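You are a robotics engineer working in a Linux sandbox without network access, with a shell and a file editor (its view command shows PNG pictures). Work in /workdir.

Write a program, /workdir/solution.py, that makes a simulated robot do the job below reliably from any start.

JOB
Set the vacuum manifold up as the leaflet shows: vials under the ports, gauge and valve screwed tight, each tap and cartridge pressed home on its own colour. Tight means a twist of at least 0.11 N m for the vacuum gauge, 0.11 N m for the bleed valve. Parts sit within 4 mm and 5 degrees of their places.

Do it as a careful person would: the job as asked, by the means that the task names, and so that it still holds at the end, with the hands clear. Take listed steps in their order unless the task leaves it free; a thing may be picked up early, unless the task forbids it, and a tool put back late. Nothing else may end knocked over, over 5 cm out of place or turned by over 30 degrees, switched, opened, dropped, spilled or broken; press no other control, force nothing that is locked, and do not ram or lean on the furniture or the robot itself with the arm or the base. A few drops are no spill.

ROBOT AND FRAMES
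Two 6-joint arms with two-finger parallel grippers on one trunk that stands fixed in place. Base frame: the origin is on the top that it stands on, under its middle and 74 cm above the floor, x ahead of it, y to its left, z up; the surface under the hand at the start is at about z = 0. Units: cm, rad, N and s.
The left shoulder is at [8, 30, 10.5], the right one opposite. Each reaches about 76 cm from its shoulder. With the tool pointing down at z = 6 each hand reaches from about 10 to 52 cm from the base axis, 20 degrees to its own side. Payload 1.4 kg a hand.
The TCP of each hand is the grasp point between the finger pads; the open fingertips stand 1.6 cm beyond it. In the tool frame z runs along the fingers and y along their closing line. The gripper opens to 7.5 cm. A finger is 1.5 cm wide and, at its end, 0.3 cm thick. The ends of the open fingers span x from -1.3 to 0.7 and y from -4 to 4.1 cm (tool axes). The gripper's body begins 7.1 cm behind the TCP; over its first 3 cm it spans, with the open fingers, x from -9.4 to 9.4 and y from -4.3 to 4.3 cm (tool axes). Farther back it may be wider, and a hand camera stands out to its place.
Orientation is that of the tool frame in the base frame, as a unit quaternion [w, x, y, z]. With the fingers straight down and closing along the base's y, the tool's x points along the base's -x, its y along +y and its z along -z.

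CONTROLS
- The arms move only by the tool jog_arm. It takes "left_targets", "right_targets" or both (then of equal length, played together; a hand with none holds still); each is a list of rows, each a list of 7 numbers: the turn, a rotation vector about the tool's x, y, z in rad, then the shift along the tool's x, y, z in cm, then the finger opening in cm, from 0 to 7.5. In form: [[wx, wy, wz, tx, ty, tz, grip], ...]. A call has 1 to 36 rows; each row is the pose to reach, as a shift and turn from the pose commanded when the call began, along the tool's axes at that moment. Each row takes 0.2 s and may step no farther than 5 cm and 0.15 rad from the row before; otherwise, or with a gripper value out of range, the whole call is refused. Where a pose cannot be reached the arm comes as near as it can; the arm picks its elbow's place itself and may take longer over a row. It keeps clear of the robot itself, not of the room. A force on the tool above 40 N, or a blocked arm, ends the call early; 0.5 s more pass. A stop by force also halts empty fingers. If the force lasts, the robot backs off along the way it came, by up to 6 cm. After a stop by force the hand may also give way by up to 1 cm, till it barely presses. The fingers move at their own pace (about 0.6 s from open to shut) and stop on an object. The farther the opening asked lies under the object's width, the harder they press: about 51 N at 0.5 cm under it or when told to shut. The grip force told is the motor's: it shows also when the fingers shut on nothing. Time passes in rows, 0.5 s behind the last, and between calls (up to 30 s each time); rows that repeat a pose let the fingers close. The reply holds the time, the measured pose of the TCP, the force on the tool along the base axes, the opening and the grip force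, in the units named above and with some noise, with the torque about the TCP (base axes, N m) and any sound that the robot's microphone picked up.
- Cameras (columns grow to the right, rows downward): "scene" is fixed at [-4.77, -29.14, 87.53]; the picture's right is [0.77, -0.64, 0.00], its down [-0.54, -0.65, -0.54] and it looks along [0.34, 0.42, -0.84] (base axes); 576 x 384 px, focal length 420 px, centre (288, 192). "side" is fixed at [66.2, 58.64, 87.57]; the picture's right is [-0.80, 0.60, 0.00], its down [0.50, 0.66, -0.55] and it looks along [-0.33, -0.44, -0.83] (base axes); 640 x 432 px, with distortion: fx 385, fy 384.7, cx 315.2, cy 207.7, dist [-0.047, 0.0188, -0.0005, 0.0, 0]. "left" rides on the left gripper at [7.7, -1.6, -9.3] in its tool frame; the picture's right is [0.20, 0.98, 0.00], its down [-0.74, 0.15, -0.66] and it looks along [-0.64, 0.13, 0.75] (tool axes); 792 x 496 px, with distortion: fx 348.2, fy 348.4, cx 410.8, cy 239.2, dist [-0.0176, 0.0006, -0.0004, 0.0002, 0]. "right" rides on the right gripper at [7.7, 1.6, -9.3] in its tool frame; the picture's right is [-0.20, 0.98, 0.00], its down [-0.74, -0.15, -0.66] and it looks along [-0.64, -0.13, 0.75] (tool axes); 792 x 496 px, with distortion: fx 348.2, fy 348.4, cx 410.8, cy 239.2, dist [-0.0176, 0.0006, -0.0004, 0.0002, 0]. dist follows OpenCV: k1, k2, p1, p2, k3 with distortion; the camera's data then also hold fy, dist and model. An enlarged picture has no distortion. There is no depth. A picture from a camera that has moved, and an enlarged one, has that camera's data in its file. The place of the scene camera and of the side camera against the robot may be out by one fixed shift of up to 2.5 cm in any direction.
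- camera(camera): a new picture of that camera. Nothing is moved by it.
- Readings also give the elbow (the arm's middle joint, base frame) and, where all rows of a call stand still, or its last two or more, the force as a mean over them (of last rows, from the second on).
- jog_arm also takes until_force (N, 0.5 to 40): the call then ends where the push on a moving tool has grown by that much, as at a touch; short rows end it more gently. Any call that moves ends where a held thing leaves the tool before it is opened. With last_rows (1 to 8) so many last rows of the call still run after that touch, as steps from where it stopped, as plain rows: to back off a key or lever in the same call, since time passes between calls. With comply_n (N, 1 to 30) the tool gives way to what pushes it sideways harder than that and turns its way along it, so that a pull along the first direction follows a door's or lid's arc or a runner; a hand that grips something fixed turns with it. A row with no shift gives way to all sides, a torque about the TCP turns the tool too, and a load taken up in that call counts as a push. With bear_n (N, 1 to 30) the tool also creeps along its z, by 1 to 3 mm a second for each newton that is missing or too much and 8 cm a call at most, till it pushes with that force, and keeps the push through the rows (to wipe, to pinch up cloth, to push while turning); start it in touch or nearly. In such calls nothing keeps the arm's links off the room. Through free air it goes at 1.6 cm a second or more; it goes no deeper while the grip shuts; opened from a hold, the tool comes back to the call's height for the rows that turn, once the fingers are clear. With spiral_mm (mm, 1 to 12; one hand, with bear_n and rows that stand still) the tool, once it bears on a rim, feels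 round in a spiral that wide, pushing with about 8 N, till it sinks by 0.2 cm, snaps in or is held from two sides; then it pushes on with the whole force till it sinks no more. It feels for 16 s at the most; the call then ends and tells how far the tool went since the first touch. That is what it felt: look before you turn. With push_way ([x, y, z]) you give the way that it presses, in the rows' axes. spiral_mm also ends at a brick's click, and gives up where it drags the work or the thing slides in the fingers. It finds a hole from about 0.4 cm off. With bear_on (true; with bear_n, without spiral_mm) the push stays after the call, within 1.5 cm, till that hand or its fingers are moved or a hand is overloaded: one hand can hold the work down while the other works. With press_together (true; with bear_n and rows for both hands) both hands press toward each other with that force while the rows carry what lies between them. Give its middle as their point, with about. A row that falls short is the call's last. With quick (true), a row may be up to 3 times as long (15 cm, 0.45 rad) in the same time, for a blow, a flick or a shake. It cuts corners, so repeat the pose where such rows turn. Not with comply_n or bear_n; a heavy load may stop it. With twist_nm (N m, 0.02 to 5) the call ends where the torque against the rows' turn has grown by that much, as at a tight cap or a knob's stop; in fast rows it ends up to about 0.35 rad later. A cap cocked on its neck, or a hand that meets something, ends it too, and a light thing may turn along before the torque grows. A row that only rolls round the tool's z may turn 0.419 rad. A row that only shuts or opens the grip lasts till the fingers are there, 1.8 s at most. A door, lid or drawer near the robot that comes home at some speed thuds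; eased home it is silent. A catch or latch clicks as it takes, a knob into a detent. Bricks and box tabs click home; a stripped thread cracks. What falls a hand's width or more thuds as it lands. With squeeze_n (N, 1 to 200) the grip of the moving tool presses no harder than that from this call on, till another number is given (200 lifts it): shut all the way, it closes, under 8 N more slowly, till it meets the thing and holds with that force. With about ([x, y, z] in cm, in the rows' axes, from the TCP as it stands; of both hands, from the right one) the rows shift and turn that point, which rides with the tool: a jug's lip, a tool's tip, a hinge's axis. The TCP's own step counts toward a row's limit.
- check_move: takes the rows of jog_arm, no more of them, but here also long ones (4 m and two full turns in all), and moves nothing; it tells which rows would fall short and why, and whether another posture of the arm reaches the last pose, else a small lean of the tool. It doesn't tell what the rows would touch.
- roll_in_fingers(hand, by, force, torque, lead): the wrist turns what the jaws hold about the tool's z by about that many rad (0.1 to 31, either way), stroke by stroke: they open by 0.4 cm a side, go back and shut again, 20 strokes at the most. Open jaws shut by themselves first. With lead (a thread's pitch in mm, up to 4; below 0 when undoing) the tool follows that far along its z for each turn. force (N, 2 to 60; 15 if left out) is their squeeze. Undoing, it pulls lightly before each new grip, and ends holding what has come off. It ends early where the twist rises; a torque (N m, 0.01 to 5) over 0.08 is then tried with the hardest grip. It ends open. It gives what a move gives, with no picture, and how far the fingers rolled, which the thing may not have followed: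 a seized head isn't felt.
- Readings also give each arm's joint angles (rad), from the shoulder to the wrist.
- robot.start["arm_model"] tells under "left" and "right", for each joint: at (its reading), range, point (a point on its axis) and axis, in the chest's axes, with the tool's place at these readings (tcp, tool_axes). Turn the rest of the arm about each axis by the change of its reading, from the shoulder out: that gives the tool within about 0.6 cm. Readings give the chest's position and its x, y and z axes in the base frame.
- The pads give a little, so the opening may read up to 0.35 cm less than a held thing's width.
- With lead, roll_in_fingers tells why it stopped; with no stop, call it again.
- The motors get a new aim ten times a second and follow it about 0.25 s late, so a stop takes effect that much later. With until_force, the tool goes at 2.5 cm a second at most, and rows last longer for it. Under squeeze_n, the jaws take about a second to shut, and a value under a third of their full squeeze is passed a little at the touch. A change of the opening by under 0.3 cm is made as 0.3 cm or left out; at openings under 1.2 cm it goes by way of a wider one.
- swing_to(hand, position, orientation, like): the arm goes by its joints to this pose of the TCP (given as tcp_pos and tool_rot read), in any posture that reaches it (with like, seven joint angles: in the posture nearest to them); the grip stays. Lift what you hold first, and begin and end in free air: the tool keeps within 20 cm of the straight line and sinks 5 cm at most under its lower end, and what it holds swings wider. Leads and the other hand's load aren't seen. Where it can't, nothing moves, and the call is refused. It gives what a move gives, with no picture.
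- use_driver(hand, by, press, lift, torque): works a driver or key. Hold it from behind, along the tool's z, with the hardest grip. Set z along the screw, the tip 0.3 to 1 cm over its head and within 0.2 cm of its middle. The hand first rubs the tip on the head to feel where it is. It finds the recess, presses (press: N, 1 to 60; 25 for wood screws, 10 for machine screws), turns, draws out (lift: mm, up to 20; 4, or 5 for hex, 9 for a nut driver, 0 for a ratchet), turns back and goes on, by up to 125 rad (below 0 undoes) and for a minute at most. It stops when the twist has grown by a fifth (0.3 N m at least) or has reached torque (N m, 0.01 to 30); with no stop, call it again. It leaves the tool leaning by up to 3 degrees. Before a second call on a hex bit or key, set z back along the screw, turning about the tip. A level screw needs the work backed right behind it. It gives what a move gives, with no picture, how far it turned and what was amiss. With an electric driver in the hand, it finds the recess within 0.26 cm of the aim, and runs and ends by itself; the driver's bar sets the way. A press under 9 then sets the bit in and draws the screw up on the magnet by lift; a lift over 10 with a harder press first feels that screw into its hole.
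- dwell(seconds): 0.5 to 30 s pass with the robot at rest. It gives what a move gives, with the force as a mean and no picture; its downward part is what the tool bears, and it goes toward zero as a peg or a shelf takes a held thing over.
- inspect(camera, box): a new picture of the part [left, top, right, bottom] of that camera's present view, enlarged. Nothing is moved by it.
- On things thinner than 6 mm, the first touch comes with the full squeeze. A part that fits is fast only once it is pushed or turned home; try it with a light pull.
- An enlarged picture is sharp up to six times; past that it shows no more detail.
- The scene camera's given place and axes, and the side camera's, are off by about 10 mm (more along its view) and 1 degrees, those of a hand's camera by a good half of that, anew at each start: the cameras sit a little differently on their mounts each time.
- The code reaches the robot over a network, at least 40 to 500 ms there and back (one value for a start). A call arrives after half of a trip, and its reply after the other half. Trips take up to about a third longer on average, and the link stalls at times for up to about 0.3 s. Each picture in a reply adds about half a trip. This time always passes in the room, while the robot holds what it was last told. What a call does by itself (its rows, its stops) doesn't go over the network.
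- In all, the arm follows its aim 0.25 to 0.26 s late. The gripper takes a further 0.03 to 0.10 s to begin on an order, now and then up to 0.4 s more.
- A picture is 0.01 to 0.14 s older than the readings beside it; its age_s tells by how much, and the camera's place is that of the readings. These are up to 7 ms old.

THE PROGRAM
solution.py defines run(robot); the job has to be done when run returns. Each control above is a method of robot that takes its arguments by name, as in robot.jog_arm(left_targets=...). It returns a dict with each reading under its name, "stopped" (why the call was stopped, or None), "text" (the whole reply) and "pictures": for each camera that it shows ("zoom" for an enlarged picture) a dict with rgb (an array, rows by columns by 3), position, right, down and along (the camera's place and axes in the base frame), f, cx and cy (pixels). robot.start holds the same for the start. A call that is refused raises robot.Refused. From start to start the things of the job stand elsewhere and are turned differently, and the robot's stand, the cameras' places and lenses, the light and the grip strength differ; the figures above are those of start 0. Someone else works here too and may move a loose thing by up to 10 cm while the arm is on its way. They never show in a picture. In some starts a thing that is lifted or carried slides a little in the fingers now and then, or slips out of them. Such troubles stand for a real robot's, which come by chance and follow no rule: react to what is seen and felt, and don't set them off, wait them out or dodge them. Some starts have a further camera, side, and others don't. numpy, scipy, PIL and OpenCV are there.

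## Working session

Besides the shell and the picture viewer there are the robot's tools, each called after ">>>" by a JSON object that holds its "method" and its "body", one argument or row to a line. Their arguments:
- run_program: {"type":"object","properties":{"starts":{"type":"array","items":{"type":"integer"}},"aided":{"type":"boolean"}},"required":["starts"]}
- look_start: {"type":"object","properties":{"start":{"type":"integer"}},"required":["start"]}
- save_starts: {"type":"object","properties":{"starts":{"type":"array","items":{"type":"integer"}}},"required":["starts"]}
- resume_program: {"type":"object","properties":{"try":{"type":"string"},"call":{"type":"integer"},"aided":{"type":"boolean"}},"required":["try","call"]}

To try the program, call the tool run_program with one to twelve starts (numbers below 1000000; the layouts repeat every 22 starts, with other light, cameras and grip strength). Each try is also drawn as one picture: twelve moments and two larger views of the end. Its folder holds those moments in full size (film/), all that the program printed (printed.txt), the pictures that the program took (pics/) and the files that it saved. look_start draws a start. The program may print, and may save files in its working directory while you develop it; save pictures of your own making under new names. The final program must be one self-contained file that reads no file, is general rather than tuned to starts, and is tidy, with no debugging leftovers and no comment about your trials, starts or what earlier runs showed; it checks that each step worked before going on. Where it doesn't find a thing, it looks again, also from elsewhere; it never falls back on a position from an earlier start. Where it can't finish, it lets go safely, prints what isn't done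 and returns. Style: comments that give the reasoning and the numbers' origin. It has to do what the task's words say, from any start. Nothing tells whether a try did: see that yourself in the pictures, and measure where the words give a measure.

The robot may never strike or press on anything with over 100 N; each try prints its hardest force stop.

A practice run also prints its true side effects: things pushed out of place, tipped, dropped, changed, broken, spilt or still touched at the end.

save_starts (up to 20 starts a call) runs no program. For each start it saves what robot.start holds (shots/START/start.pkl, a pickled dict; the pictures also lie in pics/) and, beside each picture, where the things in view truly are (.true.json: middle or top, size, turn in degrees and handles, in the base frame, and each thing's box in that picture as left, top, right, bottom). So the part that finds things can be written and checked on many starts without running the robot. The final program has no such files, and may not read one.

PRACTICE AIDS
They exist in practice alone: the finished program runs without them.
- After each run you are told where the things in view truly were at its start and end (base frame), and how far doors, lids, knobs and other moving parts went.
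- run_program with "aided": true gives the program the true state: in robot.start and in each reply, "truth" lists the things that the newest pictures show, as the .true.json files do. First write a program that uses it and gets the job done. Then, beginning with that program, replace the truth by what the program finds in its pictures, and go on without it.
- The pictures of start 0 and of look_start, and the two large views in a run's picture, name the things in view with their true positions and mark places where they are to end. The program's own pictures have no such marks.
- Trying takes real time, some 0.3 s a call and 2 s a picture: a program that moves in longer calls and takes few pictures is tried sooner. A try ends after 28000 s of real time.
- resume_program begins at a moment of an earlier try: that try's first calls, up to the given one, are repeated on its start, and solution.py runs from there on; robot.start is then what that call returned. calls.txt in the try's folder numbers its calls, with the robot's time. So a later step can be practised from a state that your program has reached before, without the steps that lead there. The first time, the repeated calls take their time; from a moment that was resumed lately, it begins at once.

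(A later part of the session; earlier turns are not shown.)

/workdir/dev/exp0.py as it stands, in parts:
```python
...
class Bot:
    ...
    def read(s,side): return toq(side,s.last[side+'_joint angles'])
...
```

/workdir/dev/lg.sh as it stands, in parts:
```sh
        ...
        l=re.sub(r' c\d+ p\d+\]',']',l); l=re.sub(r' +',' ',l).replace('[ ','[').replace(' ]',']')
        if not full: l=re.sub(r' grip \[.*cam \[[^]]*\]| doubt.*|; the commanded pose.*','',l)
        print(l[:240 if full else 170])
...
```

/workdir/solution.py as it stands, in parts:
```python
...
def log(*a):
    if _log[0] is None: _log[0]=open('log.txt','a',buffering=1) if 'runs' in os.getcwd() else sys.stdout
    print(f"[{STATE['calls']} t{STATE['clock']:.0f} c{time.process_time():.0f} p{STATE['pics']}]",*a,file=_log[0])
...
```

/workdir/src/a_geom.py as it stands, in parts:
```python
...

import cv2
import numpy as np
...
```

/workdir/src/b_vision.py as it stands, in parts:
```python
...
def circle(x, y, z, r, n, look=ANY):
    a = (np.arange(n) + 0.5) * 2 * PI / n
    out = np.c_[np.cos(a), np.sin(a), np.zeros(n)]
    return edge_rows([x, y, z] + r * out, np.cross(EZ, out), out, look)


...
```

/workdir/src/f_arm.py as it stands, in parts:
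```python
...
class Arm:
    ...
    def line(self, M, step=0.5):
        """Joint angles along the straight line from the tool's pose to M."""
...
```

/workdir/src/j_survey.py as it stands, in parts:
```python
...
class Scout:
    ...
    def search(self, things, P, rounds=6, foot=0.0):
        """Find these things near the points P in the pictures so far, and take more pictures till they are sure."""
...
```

```bash
cd /workdir; cat src/c_shapes.py; cat dev/pv.py; ls runs/015_start49 runs/015_start49/pics | head -40
```

```text
from b_vision import *  #dev


# ======================================================================================
# The things of the kit. Sizes are measured in calibrated hand pictures, to about 0.03 cm.
# Each frame has z = 0 at the thing's foot and z up as it is to stand in the end.
# ======================================================================================

def span(half, middle=0.0):
    return middle - half, middle + half


def turned_edges(eye, profile, looks, step):
    """The outline of a turned part. profile: (radius, z) from foot to top; looks: one for each stretch."""
    rows, profile = [], np.array(profile, float)
    normals = unit(np.diff(profile, axis=0)[:, ::-1] * [1, -1])
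    for k, look in enumerate(looks):
        (r0, z0), (r1, z1) = profile[k:k + 2]
        if z1 - z0 > 0.25:
            rows.append(flanks(eye, z0, z1, r0, r1, max(3, round((z1 - z0) / step)), look))
        if k and normals[k - 1, 0] * normals[k, 1] - normals[k - 1, 1] * normals[k, 0] > 0.2:
            # A rim is an outline where one of its two faces is turned to the eye and the other is not.
            rim = circle(0, 0, z0, r0, max(12, round(2 * PI * r0 / step)), look)
            faces = [rim[:, 6:9] * n[0] + EZ * n[1] for n in normals[k - 1:k + 1]]
            a, b = ((f * unit(eye - rim[:, :3])).sum(1) for f in faces)
            rim[:, 6:9] = unit(faces[0] + faces[1])
            rows.append(rim[a * b < 0])
    return np.vstack(rows)


def turned(profile, looks, marks=(), extra=(), step=0.2, faint=1.0):
    """A round part. marks: (z, radius, look above it) of lines painted round it."""
    solids = [cone(z0, z1, r0, r1) for (r0, z0), (r1, z1) in zip(profile, profile[1:]) if z1 > z0]
    rings = [circle(0, 0, z, r, 24, look) for z, r, look in marks]
    for ring in rings:
        ring[:, 6:9] = -EZ
    return Shape(solids, [*rings, *extra], lambda eye: turned_edges(eye, profile, looks, step), faint)


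def box_outline(eye, x, y, z, n, look=ANY):
    """Those edges of a box where a face that is turned to the eye meets one that is not."""
    rows, ends = [], np.array([x, y, z], float)
    for k in range(3):
        i, j = (k + 1) % 3, (k + 2) % 3
        for s, t in ((0, 0), (0, 1), (1, 0), (1, 1)):
            if ((eye[i] > ends[i, s]) == s) != ((eye[j] > ends[j, t]) == t):
                a, out = np.zeros((2, 3)), np.zeros(3)
                a[:, k], a[:, i], a[:, j], out[[i, j]] = ends[k] + [0.08, -0.08], ends[i, s], ends[j, t], [s - .5, t - .5]
                rows.append(line(*a, n, out, look))
    return np.vstack([NO_EDGES, *rows])


def tap_shape(colour):
    """The lever points along x."""
    body = turned([(0, 0), (0.17, 0), (0.19, 0.78), (0.55, 0.78), (0.6, 0.86), (0.6, 2.42), (0.54, 2.42), (0.54, 3.58),
                   (0, 3.58)], [colour] * 8, step=0.15)
    lever = (0.55, 1.28), span(0.18), (1.07, 2.2)
    return Shape(body.solids + [box(*lever)], [], lambda eye: np.vstack([body.curved(eye), box_outline(eye, *lever, 6)]))


def cartridge_shape(colour):
    profile = [(0, 0), (0.18, 0), (0.21, 0.75), (0.455, 0.75), (0.8, 1.07), (0.8, 3.79), (0.8, 7.22), (1.045, 7.22),
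               (1.045, 7.4), (0, 7.4)]
    return turned(profile, [ANY] * 5 + [colour] * 4, [(3.79, 0.8, colour)])


def vial_shape():
    """Glass, with a white band under its mouth."""
    dim = DARK + 0.2 * GLASS
    return turned([(0, 0), (0.6, 0), (0.8, 0.27), (0.8, 5.4), (0.8, 6.63), (0.8, 7.5), (0, 7.5)],
                  [dim, dim, dim, ANY, dim, dim], [(5.4, 0.8, -dim), (6.63, 0.8, dim)], step=0.15, faint=0.6)


def valve_shape():
    return turned([(0, 0), (0.42, 0), (0.42, 0.6), (0.78, 0.6), (0.78, 1.5), (1.32, 1.5), (1.32, 3.17), (0, 3.17)],
                  [BRASS] * 7, extra=[circle(0, 0, 3.17, 0.27, 12, DARK)])


def gauge_shape():
    profile = [(0, 0), (0.425, 0), (0.425, 0.6), (0.8, 0.6), (0.8, 1.5), (1.6, 1.5), (2.085, 1.67), (2.085, 3.15),
               (1.96, 3.3), (0, 3.3)]
    return turned(profile, [BRASS] * 4 + [DARK] * 5, extra=[circle(0, 0, 3.3, 1.87, 40, LIGHT)], step=0.25)


def handle(x, y, z):
    """The flat grip of the rack or the cover: its solid and its edges."""
    posts = [line([a, b, z[0] + 0.3], [a, b, z[1] - 0.3], 4, unit([a, b - np.mean(y), 0])) for a in x for b in y]
    return box(x, y, z), np.vstack([rectangle(x, y, z[1], 8, 2), *posts])


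PORTS = [np.array([3.8 * k, -2.42]) for k in range(-2, 3)]     # in the cover, and the holes under them in the rack
SCREWED_IN = 0.44       # of a thread of 0.6 cm, when it is tight
BOSSES = {"gauge": np.array([-7.2, 3.18]), "valve": np.array([7.2, 3.18])}
COVER_UNDER, COVER_TOP, PORT_TOP, BOSS_TOP = 2.0, 3.2, 4.05, 4.1
RACK_FLOOR, VIAL_SEAT, RACK_TOP = 0.25, 0.43, 4.6


def cover_shape():
    x, y = span(11.22), span(5.72)
    grip, edges = handle(span(2.48), span(0.55, 1.8), (COVER_TOP, 6.15))
    solids = [box(x, y, (COVER_UNDER, COVER_TOP)), grip]
    edges = [edges, rectangle(x, y, COVER_TOP, 26, 13), rectangle(x, y, COVER_UNDER, 16, 8)]
    for port, colour in zip(PORTS, COLOURS.values()):
        solids.append(cone(COVER_TOP, PORT_TOP, 0.7, x=port[0], y=port[1]))
        edges += [circle(*port, COVER_TOP, 1.36, 28, colour), circle(*port, PORT_TOP, 0.17, 8, DARK),
                  circle(*port, PORT_TOP, 0.71, 12, LIGHT)]
    for boss in BOSSES.values():
        solids.append(cone(COVER_TOP, BOSS_TOP, 1, x=boss[0], y=boss[1]))
        edges += [circle(*boss, BOSS_TOP, 0.99, 20), circle(*boss, COVER_TOP, 0.99, 20, BRASS),
                  circle(*boss, BOSS_TOP, 0.575, 12, DARK)]
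    pins = [cone(0, COVER_UNDER, 0.15, 0.45, x=s * 10.07, y=t * 4.57) for s in (-1, 1) for t in (-1, 1)]
    return Shape(solids + pins, edges)


def rack_shape():
    x, y = span(10.36), span(4.87)
    grip, edges = handle(span(2.02), span(0.55, 1.28), (RACK_TOP, 8.77))
    edges = [edges, rectangle(x, y, RACK_TOP, 26, 13), rectangle(x, y, 1.25, 12, 6, LIGHT),
             rectangle(x, y, RACK_FLOOR, 12, 6, LIGHT)] + [circle(*hole, RACK_TOP, 0.82, 20, DARK) for hole in PORTS]
    return Shape([box(x, y, (z - 0.2, z)) for z in (RACK_TOP, 1.25, RACK_FLOOR)] + [grip], edges)


TANK_HALF, TANK_TOP, TANK_WALL, TANK_FLOOR = (11.22, 5.72), 10.0, 0.7, 0.7


def tank_shape(glass=True):
    """The hose barb points along x and the label is on the side toward -y. These two alone tell its ends apart."""
    a, b = TANK_HALF
    to_barb = frame(EX, EZ, [a, 2.5, 2.9])
    barb = [(0, 0), (0.78, 0), (0.78, 0.5), (0.4, 0.5), (0.4, 2.6), (0, 2.6)]

    def outline(eye):
        # Of the glass only the outline is sure: within it all is a little darker and greener.
        rows, look = [], DARK + 0.3 * GLASS
        for k, (half, other) in enumerate(((a, b), (b, a))):
            for s in (-1, 1):
                out, along = s * np.eye(3)[k], np.eye(3)[1 - k] * (other - 1)
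                for z, up in ((TANK_TOP - 0.1, 1), (0.05, -1)):
                    if (eye @ out > half) != ((eye[2] - z) * up > 0):
                        middle = out * (half - 0.05) + z * EZ
                        rows.append(line(middle - along, middle + along, 60 if k else 30, out + up * EZ, look))
        for s, t in ((1, 1), (1, -1), (-1, 1), (-1, -1)):
            sides = flanks(eye, 0.7, TANK_TOP - 0.7, 0.6, 0.6, 24, look, s * (a - 0.6), t * (b - 0.6))
            rows.append(sides[(sides[:, 6] * s > 0) & (sides[:, 7] * t > 0)])
        hose = turned_edges(apply(inv(to_barb), eye), barb, [ANY] * 5, 0.25)
        return np.vstack(rows * glass + [moved_edges(to_barb, hose)])

    label = moved_edges(frame(-EY, EX, [0, -b, 1.97]), rectangle(span(5.52), span(0.72), 0, 24, 5, corner=0.1))
    walls = [box(span(TANK_WALL / 2, s * (a - TANK_WALL / 2)), span(b), (0, TANK_TOP)) for s in (-1, 1)]
    walls += [box(span(a), span(TANK_WALL / 2, s * (b - TANK_WALL / 2)), (0, TANK_TOP)) for s in (-1, 1)]
    return Shape(walls + [cone(0, 2.6, 0.78).moved(to_barb)], [label], outline, faint=0.35, clear=True)


def leaflet_shape():
    """A card of 42 x 30 cm on a stand. It faces along -x and leans back by 30 degrees."""
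    card = turn(EY, 0.52) @ frame(-EX, -EY)
    solids = [box(span(21.2), (0, 30.4), (-0.5, 0)).moved(card), box((6, 20), span(21.2), (0, 9))]
    return Shape(solids, [moved_edges(card, rectangle(span(21.18), (0.2, 30.4), 0, 40, 30, LIGHT))], clear=True)


# The grey holder blocks are screwed to the bench: x, y, half length, height, holes' pitch, radius and number.
HOLDERS = [(0, 0, 11.01, 3.0, 4.2, 0.805, 5), (9, 0, 11.01, 3.0, 4.2, 0.765, 5),
           (-9, 0, 11.01, 1.5, 4.2, 0.165, 5), (6.5, 27.02, 7.01, 1.5, 8.0, 0.5, 2)]
HOLDER_HOLES = np.array([[x, y + pitch * (k - (n - 1) / 2), height, r]
                         for x, y, _, height, pitch, r, n in HOLDERS for k in range(n)])


def holders_shape():
    solids, edges = [], [circle(*hole, 20 if hole[3] > 0.4 else 8, DARK) for hole in HOLDER_HOLES]
    for x, y, half, height, *_ in HOLDERS:
        solids.append(box(span(2.01, x), span(half, y), (0, height)))
        edges += [rectangle(span(2.01, x), span(half, y), height, 4, 14),
                  rectangle(span(2.01, x), span(half, y), 0, 3, 8, DARK)]
    return Shape(solids, edges)


def walls_shape():
    """The bench stands in a corner of the room. In the holders' frame, as they are screwed to the bench."""
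    return Shape([box((-70, 60), (-45, -35.3), (0, 120)), box((34, 50), (-45, 120), (0, 120))])


def unseen_shape():
    """Till all is found, the hands keep off all that may be there: the tank is 10 cm high, the leaflet 26."""
    return Shape([box((12, 90), (-90, 90), (0, 12)), box((53, 90), (-90, 90), (0, 28))])


# The hand, in the tool's frame. Its tips touch the bench 1.27 cm beyond the TCP that is read.
TIP = 1.27


def fingers_shape(opening):
    """The fingers' outline as the hand's own camera sees it when they are open."""
    edges = []
    for s in (-1, 1):
        pad = np.array([[-0.54, 0, 1.07], [-1.31, -0.02, 0.12], [-2.46, 0.04, -1.13], [-3.66, 0.12, -2.53],
                        [-4.86, 0.23, -3.63]])
        back = np.array([[0.74, 0.24, 0.97], [0.74, 0.47, -0.33], [0.74, 0.69, -1.53], [0.74, 1.665, -3.83],
                         [0.74, 2.42, -5.63]])
        end = np.array([[0.44, 0, TIP], [-0.16, 0, TIP], [0.64, 0.08, TIP], [0.64, 0.2, TIP]])
        pad, back, end = ((P + [0, opening / 2, 0]) * [1, s, 1] for P in (pad, back, end))
        edges += [line(a, b, 7, -s * EY, DARK) for a, b in zip(pad, pad[1:])]
        edges += [line(a, b, 7, s * EY, DARK) for a, b in zip(back, back[1:])]
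        edges += [line(*end[:2], 5, -s * EY, DARK), line(*end[2:], 6, EZ, DARK)]
    return Shape([], edges)
# pv.py RUN:call[:side] ... : sheet of a run's pictures (scene/side from film if call is 'fK')
import sys,glob,cv2,numpy as np,os
ims=[]; cols=int(os.environ.get('COLS',2)); W=int(os.environ.get('W',600))
for a in sys.argv[1:]:
    run,c=a.split(':')[:2]; run=run if '_' in run else sorted(glob.glob(f'/workdir/runs/*_start{run}'))[-1].split('/')[-1]
    f=sorted(glob.glob(f'/workdir/runs/{run}/film/{int(c[1:]):02d}_*.png') if c[0]=='f' else glob.glob(f'/workdir/runs/{run}/pics/{int(c):03d}_*.png'))
    if not f: print('none',a); continue
    im=cv2.imread(f[0]); im=cv2.resize(im,(W,W*5//8),interpolation=cv2.INTER_AREA); cv2.putText(im,run[4:]+' '+os.path.basename(f[0]),(4,16),0,.5,(0,255,255),1,cv2.LINE_AA); ims.append(im)
while len(ims)%cols: ims.append(np.zeros_like(ims[0]))
os.system('rm -f /workdir/v/a.png'); cv2.imwrite('/workdir/v/a.png',np.vstack([np.hstack(ims[i:i+cols]) for i in range(0,len(ims),cols)]))
runs/015_start49:
calls.txt
film
film.png
log.txt
pics
printed.txt
rec.pkl
s110.pkl
s128.pkl
s141.pkl
s156.pkl
s166.pkl
s184.pkl
s192.pkl
s213.pkl
s224.pkl
s243.pkl
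s254.pkl
s312.pkl
s357.pkl
s362.pkl
s364.pkl
s377.pkl
s379.pkl
s392.pkl
s445.pkl
s491.pkl
s496.pkl
s504.pkl
s559.pkl
s612.pkl
s616.pkl
s638.pkl
s695.pkl
s749.pkl
s754.pkl
s763.pkl
s814.pkl
s95.pkl
```

```bash
cd /workdir; ls runs/015_start49/pics | awk -F_ '$1>=256 && $1<=312' | tr '\n' ' '; python dev/pv.py 49:263 49:264 49:288 49:289 49:284 49:285; grep -n "cartridge\|tap" runs/015_start49/printed.txt | tail -3
```

```text
261_zoom.json 261_zoom.png 264_zoom.json 264_zoom.png 265_zoom.json 265_zoom.png 271_zoom.json 271_zoom.png 272_zoom.json 272_zoom.png 280_zoom.json 280_zoom.png 281_zoom.json 281_zoom.png 284_zoom.json 284_zoom.png 292_zoom.json 292_zoom.png 296_zoom.json 296_zoom.png 297_zoom.json 297_zoom.png 302_zoom.json 302_zoom.png 303_zoom.json 303_zoom.png 310_zoom.json 310_zoom.png 311_zoom.json 311_zoom.png none 49:263
none 49:288
none 49:289
none 49:285
1:Not done: red cartridge, yellow cartridge, green cartridge
```

View /workdir/v/a.png

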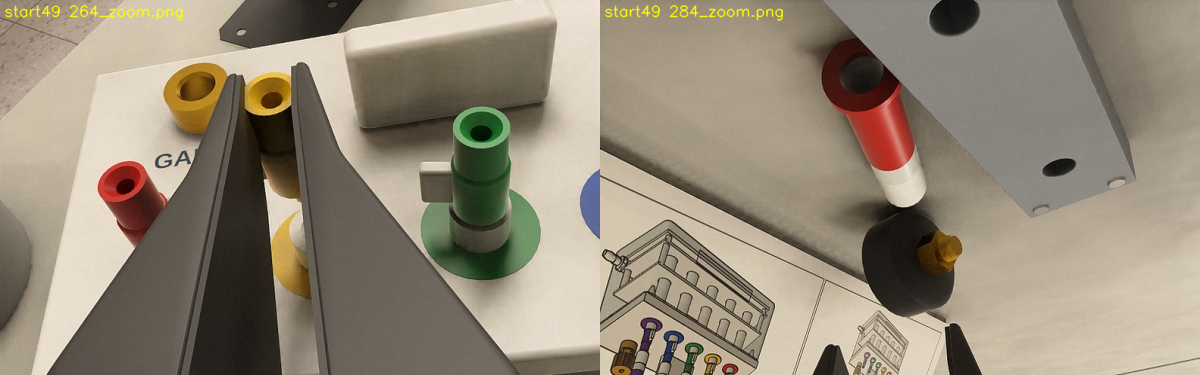

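```bash
cd /workdir; grep -n "" runs/015_start49/calls.txt | sed -n '290,320p' | cut -c1-120; python dev/pv.py 49:302 49:303 49:310 49:311
```

```text
290:290 628.9 s jog_arm
291:291 630.0 s jog_arm
292:292 631.0 s jog_arm
293:293 632.0 s jog_arm
294:294 633.0 s jog_arm
295:295 635.2 s jog_arm
296:296 635.3 s inspect
297:297 635.6 s inspect
298:298 636.9 s jog_arm
299:299 637.9 s jog_arm
300:300 638.9 s jog_arm
301:301 639.9 s jog_arm
302:302 640.9 s jog_arm
303:303 642.9 s jog_arm
304:304 643.0 s inspect
305:305 643.2 s inspect
306:306 644.6 s jog_arm
307:307 645.7 s jog_arm
308:308 646.7 s jog_arm
309:309 648.9 s jog_arm
310:310 649.0 s inspect
311:311 649.2 s inspect
312:312 650.5 s jog_arm
313:313 651.8 s jog_arm
314:314 652.0 s inspect
315:315 652.2 s inspect
316:316 653.4 s jog_arm
317:317 654.4 s jog_arm
318:318 656.4 s jog_arm
319:319 656.5 s inspect
320:320 656.7 s inspect
```

View /workdir/v/a.png

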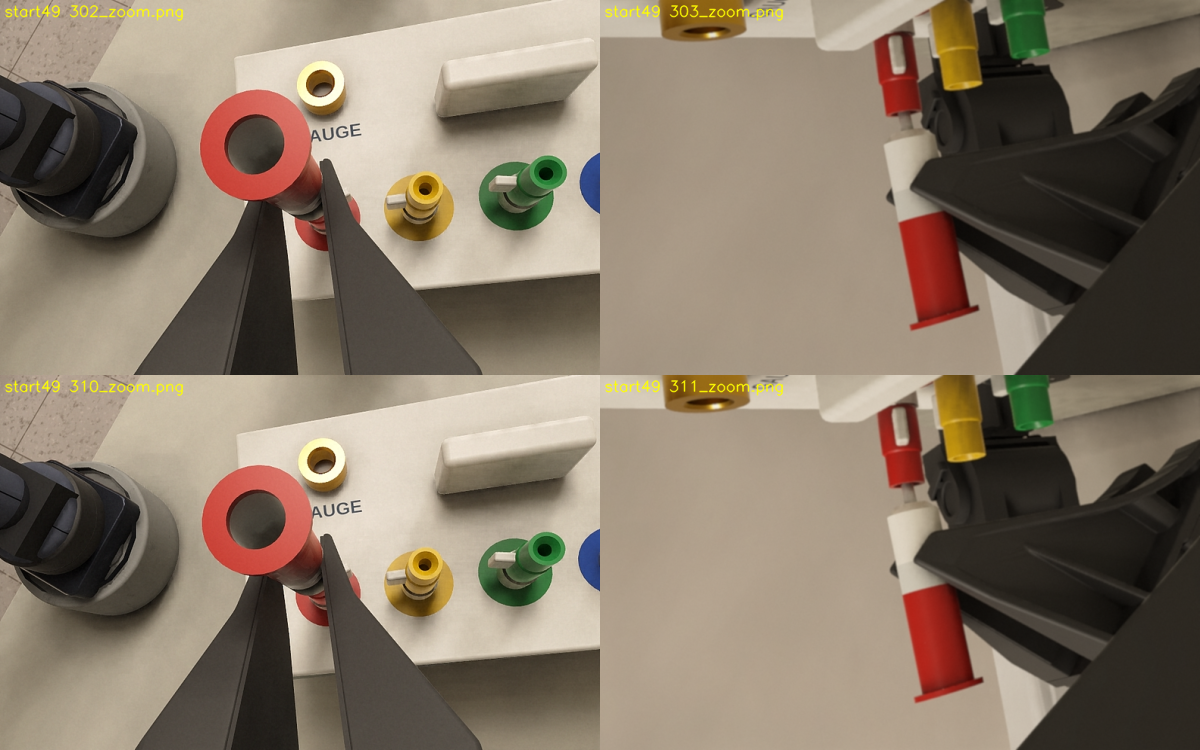

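```bash
cd /workdir; cat > dev/p1.py <<'E'
import re,glob,numpy as np,sys
import matplotlib; matplotlib.use('Agg'); import matplotlib.pyplot as plt
num=lambda s:[float(x) for x in s.split()]
rows={'tap':[],'cartridge':[]}
for f in sorted(glob.glob('/workdir/runs/%s_start*/log.txt'%sys.argv[1])):
    txt=open(f).read().replace('\n        offset',' offset'); kind=None; pk=None
    for l in txt.splitlines():
        m=re.search(r'take \w+ (tap|cartridge)',l)
        if m: kind=m[1]
        m=re.search(r'peck (\d) start \[(.*?)\] left \[(.*?)\] force \[(.*?)\]',l)
        if m: pk=(int(m[1]),num(m[3]),num(m[4])); continue
        m=re.search(r'offset \[(.*?)\] tilt \[(.*?)\]',l)
        if m and pk and kind:
            o=num(m[1]); t=num(m[2]); rows[kind].append((np.hypot(*o[:2]),o[2],np.hypot(*t),pk[1][2],pk[2][2],int(f.split('start')[1][:2]),pk[0],np.hypot(*pk[1][:2]))); pk=None
fig,ax=plt.subplots(2,2,figsize=(12,8))
for k,kind in enumerate(rows):
    R=np.array(rows[kind]); s=ax[0,k].scatter(R[:,0],R[:,1],c=R[:,2],s=14,cmap='jet',vmin=0,vmax=5); ax[0,k].set_title(kind+' aside vs height, colour tilt'); ax[0,k].set_xlim(0,1); ax[0,k].set_ylim(-.3,1.1); ax[0,k].grid()
    ax[1,k].scatter(R[:,3],R[:,1],c=R[:,5],s=14,cmap='tab20'); ax[1,k].set_title('joint height vs seen height'); ax[1,k].grid(); ax[1,k].set_xlim(-.4,1.2); ax[1,k].set_ylim(-.3,1.1)
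    print(kind,len(R))
plt.tight_layout(); plt.savefig('/workdir/v/a.png',dpi=90)
E
rm -f v/*.png; python dev/p1.py 015
```

```text
Traceback (most recent call last):
  File "/workdir/dev/p1.py", line 2, in <module>
    import matplotlib; matplotlib.use('Agg'); import matplotlib.pyplot as plt
    ^^^^^^^^^^^^^^^^^
ModuleNotFoundError: No module named 'matplotlib'
```

View /workdir/v/a.png

```text
The path /workdir/v/a.png does not exist. Please provide a valid path.
```

```bash
cd /workdir; python - <<'E'
s=open('dev/p1.py').read()
s=s.replace("import matplotlib; matplotlib.use('Agg'); import matplotlib.pyplot as plt","import cv2")
s=s[:s.index('fig,ax')]+'''
im=np.full((800,1200,3),255,np.uint8)
def plot(i,j,X,Y,C,xl,yl,t):
    x0,y0=600*j+40,400*i+360
    px=lambda x:int(x0+(x-xl[0])/(xl[1]-xl[0])*540); py=lambda y:int(y0-(y-yl[0])/(yl[1]-yl[0])*340)
    for x in np.arange(np.ceil(xl[0]*10),xl[1]*10+.1)/10: cv2.line(im,(px(x),y0),(px(x),y0-340),(220,220,220)); cv2.putText(im,'%.1f'%x,(px(x)-10,y0+14),0,.35,(0,0,0))
    for y in np.arange(np.ceil(yl[0]*10),yl[1]*10+.1)/10: cv2.line(im,(x0,py(y)),(x0+540,py(y)),(220,220,220)); cv2.putText(im,'%.1f'%y,(x0-34,py(y)+4),0,.35,(0,0,0))
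    cols=cv2.applyColorMap(np.uint8(np.clip(C,0,1)*255)[:,None],cv2.COLORMAP_JET)[:,0]
    for x,y,c in zip(X,Y,cols): cv2.circle(im,(px(x),py(y)),3,tuple(int(v) for v in c),-1,cv2.LINE_AA)
    cv2.putText(im,t,(x0,y0-345),0,.45,(0,0,0))
for k,kind in enumerate(rows):
    R=np.array(rows[kind]); print(kind,len(R))
    plot(0,k,R[:,0],R[:,1],R[:,2]/5,(0,1),(-.3,1.1),kind+' aside vs height, colour tilt 0..5')
    plot(1,k,R[:,3],R[:,1],(R[:,5]-44)/11,(-.4,1.2),(-.3,1.1),'joint height vs seen height, colour start')
cv2.imwrite('/workdir/v/a.png',im)
'''
open('dev/p1.py','w').write(s)
E
python dev/p1.py 015
```

```text
tap 87
cartridge 481
```

View /workdir/v/a.png

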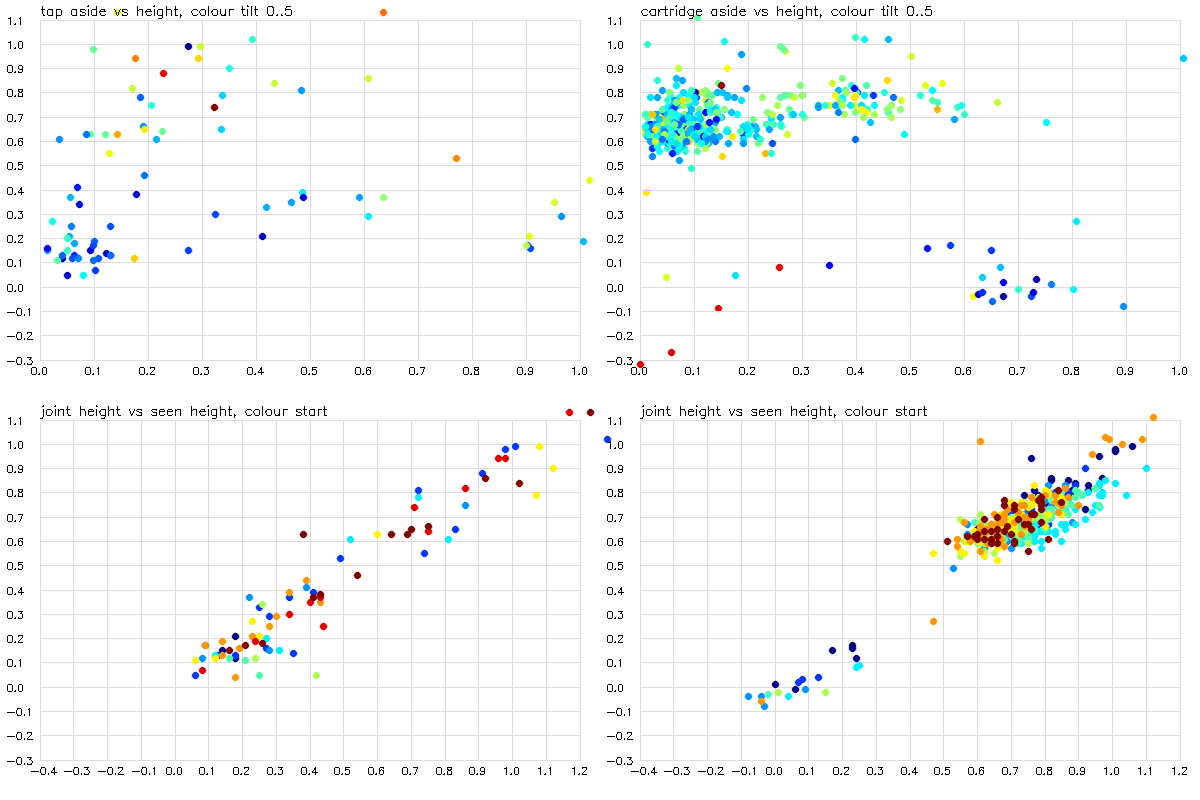

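```bash
cd /workdir; for n in 44 46 47 48 49 50 51 52 53 54 55; do echo "== $n"; grep -E "TROUBLE|SET|SAID|Traceback" runs/015_start$n/log.txt | grep -v "cartridge does not go in" | sed -E 's/ c[0-9]+ p[0-9]+\]/]/; s/; the commanded pose.*//; s/ +/ /g; s/stops so far.*//' | grep -v "heard: snap *$" | cut -c1-110 | awk '{k=$0; sub(/^\[[^]]*\]/,"",k); if(k!=p) printf "%s | ", $0; p=k} END{print ""}' | sed 's/TROUBLE/T/g; s/the //g'; done
```

```text
== 44
[147 t368] SET rack | [169 t419] SET cover | [198 t466] SET yellow tap | [227 t523] SET red tap | [276 t609] SAID left hand out of reach, approached as far as arm can: row 5 (row 5: arm would meet | [278 t612] SAID left hand out of reach, approached as far as arm can: row 7 (row 7: arm would meet | [280 t615] SAID left hand out of reach, approached as far as arm can: row 6 (row 6: arm would meet | [292 t628] SET green tap | [736 t1198] SAID heard: pop | 
== 46
[116 t347] SET rack | [140 t397] SET cover | [190 t501] SAID heard: thud  | [195 t503] T yellow tap does not sit in its place | [283 t624] T green tap does not go in | [294 t661] SAID left hand out of reach, approached as far as arm can: row 1 (row 1: arm would meet | [296 t663] T left arm stopped: short by 1.2 cm and 0.017 rad | [344 t756] SET green tap | [410 t883] SET red tap | [431 t942] T jaws have not shut on yellow tap as they should | [434 t954] T no grip on yellow tap | [467 t1020] SET yellow tap | 
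== 47
[136 t370] SET rack | [161 t420] SET cover | [190 t486] SET red tap | [233 t577] SET green tap | [290 t697] SET yellow tap | [374 t841] SET yellow cartridge | [566 t1152] SAID left hand out of reach, approached as far as arm can: row 17 (row 17: arm would meet  | [568 t1153] T green cartridge is not where it was seen | [571 t1161] SAID right hand out of reach, approached as far as arm can: row 12 (row 12: arm would meet | [571 t1161] T right arm stopped: short by 1.0 cm and 0.017 rad | [574 t1165] SAID right hand out of reach, approached as far as arm can: row 2 (row 2: arm would meet t | [593 t1202] T jaws do not get round red cartridge | [642 t1287] T right arm cannot reach there | 
== 48
[110 t293] SET rack | [136 t340] SET cover | [160 t383] SET green tap | [219 t474] SET red tap | [248 t532] SET yellow tap | [424 t755] SAID heard: pop  | [498 t861] SAID heard: thud  | [501 t863] SET green cartridge | [516 t897] SAID right hand out of reach, approached as far as arm can: row 31 (row 31: arm would meet  | [516 t897] T right arm stopped: short by 1.1 cm and 0.017 rad | [517 t898] SAID right forearm leant on something, up to 5 N  | [519 t900] SAID right hand out of reach, approached as far as arm can: row 1 (row 1: arm would meet th | [519 t900] T right arm stopped: short by 1.3 cm and 0.035 rad | [520 t901] SAID left forearm leant on something, up to 5 N  | [528 t925] T no free way for left arm | 
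== 49
[128 t353] SET rack | [156 t400] SET cover | [184 t458] SET red tap | [213 t518] SET green tap | [243 t568] SET yellow tap | [364 t710] SAID right forearm leant on something, up to 23 N  | [364 t710] T right arm stopped: stopped in row 7 (right hand): arm was blocked | [369 t726] SAID right forearm leant on something, up to 7 N  | [377 t737] T jaws have not shut on red cartridge as they should | [379 t740] T red cartridge is not where it was seen | [616 t1025] SAID right hand out of reach, approached as far as arm can: row 1 (row 1: arm can't take t | [616 t1025] T right arm stopped: short by 0.0 cm and 0.052 rad | 
== 50
[144 t367] SET rack | [170 t424] SET cover | [182 t461] SAID left hand out of reach, approached as far as arm can: row 15 (row 15: arm would meet t | [184 t465] SAID left hand out of reach, approached as far as arm can: row 8 (row 8: arm would meet | [201 t490] SET green tap | [229 t545] SET yellow tap | [283 t647] SET red tap | [674 t1198] T left arm cannot reach there | 
== 51
[107 t304] SET rack | [131 t354] SET cover | [158 t410] SET yellow tap | [204 t494] SET green tap | [285 t636] T red tap does not sit in its place | [289 t654] T red tap is not where it was seen | [327 t731] SET red tap | [615 t1169] SET green cartridge | 
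== 52
[102 t291] T jaws do not get round rack | [140 t355] SET rack | [176 t418] SET cover | [208 t480] SET green tap | [239 t542] SET red tap | [348 t692] T yellow tap does not go in | [363 t720] SAID left hand out of reach, approached as far as arm can: row 1 (row 1: arm would meet | [365 t722] SAID left hand out of reach, approached as far as arm can: row 3 (row 3: arm would meet | [373 t730] SAID left hand out of reach, approached as far as arm can: row 2 (row 2: arm would meet | [375 t732] SAID left hand out of reach, approached as far as arm can: row 3 (row 3: arm would meet | [383 t740] T yellow tap does not sit in its place | [399 t760] SET yellow tap | 
== 53
[75 t204] T rack is not where it was seen | [84 t231] T no grip on rack | [156 t436] Traceback (most recent call last): | 
== 54
[102 t258] SET rack | [131 t308] SET cover | [161 t369] SET red tap | [200 t446] SAID left hand out of reach, approached as far as arm can: row 4 (row 4: arm would meet | [202 t449] SAID left hand out of reach, approached as far as arm can: row 6 (row 6: arm would meet | [207 t455] SAID left hand out of reach, approached as far as arm can: row 1 (row 1: arm can't take tha | [207 t455] T left arm stopped: short by 0.0 cm and 0.07 rad | [254 t546] SET green tap | [270 t581] SAID heard: pop | [275 t587] T manifold is not where it was seen | [295 t656] T manifold was not found | [367 t751] T yellow tap does not go in | [374 t768] T manifold is not where it was seen | [424 t909] T manifold was not found | [430 t922] T manifold is not where it was seen | [449 t974] T manifold was not found | [497 t1055] SAID heard: pop | [507 t1079] T yellow tap does not sit in its place | [524 t1118] T manifold is not where it was seen | [545 t1168] T manifold was not found | [551 t1178] T manifold is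 not where it was seen | [552 t1184] Traceback (most recent call last): | 
== 55
[133 t374] SET rack | [167 t443] SET cover | [233 t565] T yellow tap does not sit in its place | [284 t655] SET green tap | [305 t690] T jaws do not get round red tap | [368 t790] SET red tap | [415 t886] SET yellow tap | 
```

```bash
cd /workdir; cat src/k_hands.py
```

```text
from j_survey import *  #dev
from harness import trace, tw, said, truth  #dev


# ======================================================================================
# Taking things up and putting them down
# ======================================================================================

def covariance_in(M, about, covariance):
    """A covariance of twists in the frame about, as one of twists in the frame M."""
    A = adjoint(inv(M) @ about)
    return A @ covariance @ A.T


def outer_points(thing, M):
    return apply(M, thing.balls[::len(thing.balls) // 30 + 1, :3])


def is_between_jaws(arm, thing):
    """The pads give by up to 0.35 cm."""
    return max(thing.width - 0.5, 0.1) < arm.opening < thing.width + 0.3


PAD = np.array([0, 0, 0.7])         # the middle of what the pads grip with
# How far a thing may sit in the jaws from where it was meant to (tool axes): the pads hold it best across.
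IN_JAWS = spread([1.5, 4, 1.5], [0.2, 0.06, 0.2])
Grasp = collections.namedtuple("Grasp", "cost tool opening grip width")


class Hands(Scout):
    def close_up(self, arm, P, margin):
        middle = (P.min(0) + P.max(0)) / 2
        radius = norm(P - middle, axis=1).max() + margin
        return self.eyes.take(arm, middle, radius) if radius < 9 else self.eyes.take(arm)

    def sought(self, thing, M, picture, prior, far=0.0):
        """Fit a thing to one picture. If it is not where it is expected, try up to far cm round there."""
        screens = self.world.screens(picture, [thing])
        reach = min(0.1 + 2.5 * point_doubt(thing.balls[:, :3], prior), 1)
        best = fit(thing.shape, M, [picture], prior, narrowing(reach, 0.1), lambda p: screens)
        if best.score < 0.5 and far:
            for guess in slide(thing.shape, M, picture, far, screens, 2):
                # The slide is across the picture; the prior tells how much of it is depth.
                ray = apply(inv(M), middle_of(thing, guess)) - apply(inv(M), picture.pose[:3, 3])
                move, stiff = (inv(M) @ guess)[:3, 3], np.linalg.inv(covariance_in(shift(middle_of(thing, M)) @ pose(M[:3, :3]), M, prior)[3:, 3:])
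                guess = M @ shift(move - ray * (ray @ stiff @ move) / (ray @ stiff @ ray))
                result = fit(thing.shape, guess, [picture], prior, narrowing(reach, 0.1), lambda p: screens)
                best = result if result.score > best.score + 0.1 else best
        trace(f"{thing.name} {best.score:.2f} {best.seen}", picture, (thing, best.pose))  #dev
        return best

    def post(self, arm, P, solids, merit):
        """Bring a hand to where its camera shows the points P past the solids. merit(sides): what a side is worth."""
        middle = P.mean(0)
        Q, cameras = (np.concatenate([[now], new]) for now, new in zip((arm.q, arm.model.camera(arm.q)), self.eyes.lookouts(arm, middle)))
        rays = cameras[:, :3, 3] - middle
        worth = merit(unit(rays)) * np.minimum(28 / norm(rays, axis=1), 1) ** 0.7 - 0.05 * np.abs(Q - arm.q).max(1)
        worth[0] *= 1.4         # staying saves a move
        k = np.flatnonzero(worth > 0)
        gap, low = self.world.room(arm, Q[k], arm.grip, 2, load=carried(arm))
        k = k[(gap >= np.where(k, 2, 1)) & (low > HEADROOM)]
        k = k[np.argsort(-worth[k] * RANDOM.uniform(0.5, 1, len(k)) * (1 + (k == 0)))[:120]]
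        worth = worth[k] * self.eyes.shown(arm.side, cameras[k], P, arm.grip, [s for s in solids if s.gap(middle) < 45]).mean(1)
        for n in np.argsort(-worth)[:5]:
            if k[n] == 0 or self.go(arm, Q[k[n]], None):
                log("   post", arm.side, "stays" * int(k[n] == 0), len(Q), len(k), "worth", round(worth[n], 2), "far", round(norm(rays[k[n]])), "up", round(unit(rays[k[n]])[2], 2))  #dev
                return

    def hover(self, arm, thing, tool, opening):
        """Go to where the hand's camera shows a thing: just short of the grip, as the arm errs alike there."""
        backs = np.array([d * unit(EZ - share * tool[:3, 2]) for d in (9, 6.5, 4, 2.8) for share in (0, 0.6, 2, 20)])
        Q, reach = arm.model.solve(shift(backs) @ tool)
        gap, low = self.world.room(arm, Q, opening, 1, self.world.arms.values())
        P, screens = outer_points(thing, thing.pose), self.world.opaque([thing])
        shown = self.eyes.shown(arm.side, arm.model.camera(Q), P, opening, screens).mean(1)
        shown *= (reach > 0.03) & (gap > 0.05)
        k = ((shown + 0.04 * backs[:, 2] + 0.5 * gap) * (shown > 0.45)).argmax()
        if shown[k] > 0.45:
            return self.reach(arm, shift(backs[k]) @ tool, opening)
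        self.park(self.other(arm))
        self.post(arm, P, screens, lambda sides: sides[:, 2])

    def best_grip(self, arm, thing, costs, lift=4, extra=None):
        """The cheapest grip on a thing where it is. costs: what each of its grips will cost later on."""
        found = []
        for askew in (False, True):
            options = Options(self.world, arm, thing, thing.pose, True, lift, np.isfinite(costs), extra, askew)
            k = (options.cost + costs).argmin()
            found.append(Grasp(options.cost[k] + costs[k], options.tool[k], options.opening[k], options.grip[k],
                               GRIPS[thing.kind].widths[k]))
            stands = thing.kind not in KINDS or thing.pose[2, 2] > 0.8
            if options.cost[k] < 4.5 or stands:
                break
        return min(found, key=lambda grasp: grasp.cost)

    def grasp(self, arm, thing, costs, lift):
        """Look at a thing closely and shut the jaws on it."""
        def chosen(extra=None):
            grasp = self.best_grip(arm, thing, costs, lift, extra)
            if np.isinf(grasp.cost):
                raise NoWay(f"no grip on the {thing.name}")
            thing.failed.append((arm.side, grasp.tool))
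            return grasp

        grasp = chosen()
        self.hover(arm, thing, grasp.tool, grasp.opening)
        picture = self.close_up(arm, outer_points(thing, thing.pose), 2)
        prior = spread([3, 3, 8], [0.25, 0.25, 0.08]) if thing.kind in KINDS else spread([0.6, 0.6, 2], [0.3, 0.3, 0.08])
        result = self.sought(thing, thing.pose, picture, covariance_in(thing.pose, shift(middle_of(thing)), prior), 2)
        log("take", thing.name, arm.side, "slant", round(np.degrees(angle_between(grasp.grip[:3, 2], -EZ))), "width", grasp.width, "open", round(grasp.opening, 1), "askew", round(np.degrees(norm(to_twist(inv(thing.pose @ grasp.grip) @ grasp.tool)[:3]))), "score", round(result.score, 2), result.seen, "moved", middle_of(thing, result.pose) - middle_of(thing), "at", middle_of(thing))  #dev
        wrong = thing.colour and paint_on(thing, result.pose, [View(picture, picture.robot)]) < 0.08
        log("   paint", thing.colour and round(paint_on(thing, result.pose, [View(picture, picture.robot)]), 2))  #dev
        # A plate that was moved by one pitch of its holes still fits by half: that calls for a second look, once.
        least = 0.38 if thing.kind in KINDS or len(thing.failed) > 1 else 0.62
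        if result.score < least or result.seen < 15 or wrong:
            thing.pose = None
            raise Trouble(f"the {thing.name} is not where it was seen")
        thing.failed.pop()
        thing.pose = result.pose
        grasp = chosen(lambda tools, Q: 1.2 * np.abs(Q - arm.q).max(1))
        thing.width, arm.grip = grasp.width, grasp.opening
        self.close_on(arm, thing, grasp.tool, HOLDS[thing.kind][3])
        thing.holder, thing.grip, thing.misses, arm.load = arm, grasp.grip, 0, thing
        return grasp.tool

    def take(self, arm, thing, costs):
        arm.move(shift(0, 0, 3.5) @ self.grasp(arm, thing, costs, 4), 0.7, False)
        meant = thing.grip
        seen = self.look_at_load(arm)
        thing.failed.pop()
        if thing.kind not in KINDS and (not seen or norm((thing.grip - meant)[:3, 3]) > 0.9):
            self.put_back(arm)
            raise Trouble(f"the {thing.name} has slid in the jaws")

    def close_on(self, arm, thing, tool, squeeze):
        """Lower the open jaws round a thing, to this tool pose, and shut them."""
        top = max(s.centre[2] + s.extent[2] for s in thing.solids) - tool[2, 3] + TIP + 0.5
        above, spare = shift(0, 0, np.clip(top, 1.5, 4)) @ tool, (arm.grip - thing.width) / 2
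        for _ in range(3):
            glide(self.world, arm, above)
            arm.settle(above, PAD, min(0.4 * spare, 0.2), 4)
            arm.move(shift(0, 0, -0.05) @ tool, 0.45, False)
            first = miss = arm.miss(tool, PAD)
            if miss[2] < 0.5:       # else a finger has landed on something
                miss = arm.settle(tool, PAD, 0.15, 3, 1.3, False)
            log("   close on", first, miss, "spare", round(spare, 2))  #dev
            if miss[2] < 0.2 and norm(miss) < 0.4:
                break
        else:
            arm.move(above, free=False)
            thing.pose = thing.pose if thing.kind in KINDS else None
            raise Trouble(f"the jaws do not get round the {thing.name}")
        arm.set_grip(0, squeeze)
        log("   opening", arm.opening, "want", thing.width)  #dev
        if not is_between_jaws(arm, thing):
            arm.set_grip(thing.width + 2 * spare)
            arm.move(above, free=False)
            thing.pose = thing.pose if thing.kind in KINDS else None
            raise Trouble(f"the jaws have not shut on the {thing.name} as they should")

    def check_load(self, arm):
        if not is_between_jaws(arm, arm.load):
            raise Trouble(f"the {arm.load.name} is not in the jaws as it should be")

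    def look_at_load(self, arm):
        """See how the thing sits in the jaws, and tell whether it was seen. If it has slid, then downward."""
        thing = arm.load
        self.check_load(arm)
        picture = self.close_up(arm, outer_points(thing, arm.tool @ inv(thing.grip)), 1.5)
        tool, best = arm.model.tool(picture.q), Fit(None, None, 0, -1)
        for slid in (0, 0.8, 1.6, 2.4, 3.2)[:3 if thing.kind in KINDS else 5]:
            if best.score < 0.6:
                result = self.sought(thing, shift(0, 0, -slid) @ tool @ inv(thing.grip), picture,
                                     covariance_in(np.eye(4), thing.grip, IN_JAWS), 1.5 * (slid == 0))
                best = result if result.score > best.score + 0.08 else best
        log("   in hand", round(best.score, 2), best.seen, tw(to_twist(inv(tool) @ best.pose @ thing.grip)), "opening", arm.opening)  #dev
        seen = best.score > (0.35 if thing.kind in KINDS else 0.45)
        if seen:
            thing.grip = inv(best.pose) @ tool
        return seen

    def let_go(self, arm, M=None, spare=0.45):
        """Open the jaws and draw them up off the thing, which stays at M."""
        thing = arm.load
        thing.pose = arm.tool @ inv(thing.grip) if M is None else M
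        arm.set_grip(thing.width + 2 * spare)
        thing.holder = arm.load = None
        self.draw_off(arm, thing)

    def draw_off(self, arm, thing):
        top = max(s.centre[2] + s.extent[2] for s in thing.solids) - arm.tool[2, 3] + TIP + 0.6
        # Straight up may be out of reach or blocked: then back along the fingers.
        best = []
        for share in (0, 0.7, 20):
            Q, reach = arm.model.solve(shift(np.outer(np.linspace(0.4, np.clip(top, 2, 5), 8), unit(EZ - share * arm.tool[:3, 2]))) @ arm.tool)
            gap = self.world.room(arm, Q, arm.grip, 0.5)[0]
            Q = Q[:np.argmax(np.r_[(reach < 0.01) | (gap < min(gap[0], 0.2) - 0.15), True])]
            best = Q if len(Q) > len(best) else best
        if len(best):
            arm.follow(best, False)

    def put_down(self, arm, tool, M):
        """Lay or stand the load on the bench, at M."""
        thing = arm.load
        thing.failed.append((arm.side, tool))
        self.reach(arm, shift(0, 0, 2.5) @ tool)
        self.look_at_load(arm)
        # What has slid in the jaws is to touch the bench all the same, unless the hand would do so first.
        low = self.world.room(arm, arm.model.solve(tool)[0][None], arm.opening)[1][0]
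        arm.move(shift(0, 0, -min(foot_height(thing, tool @ inv(thing.grip)) + 0.1, low)) @ tool, 0.35, False)
        self.check_load(arm)
        self.let_go(arm, M)
        thing.failed.pop()

    def put_back(self, arm):
        """Leave the load just as it was found."""
        thing = arm.load
        tool = thing.pose @ thing.grip
        if norm((arm.tool - tool)[:2, 3]) > 2:
            self.reach(arm, shift(0, 0, 2.5) @ tool)
        arm.move(shift(0, 0, -0.1) @ tool, 0.35, False)
        self.let_go(arm, thing.pose)
```

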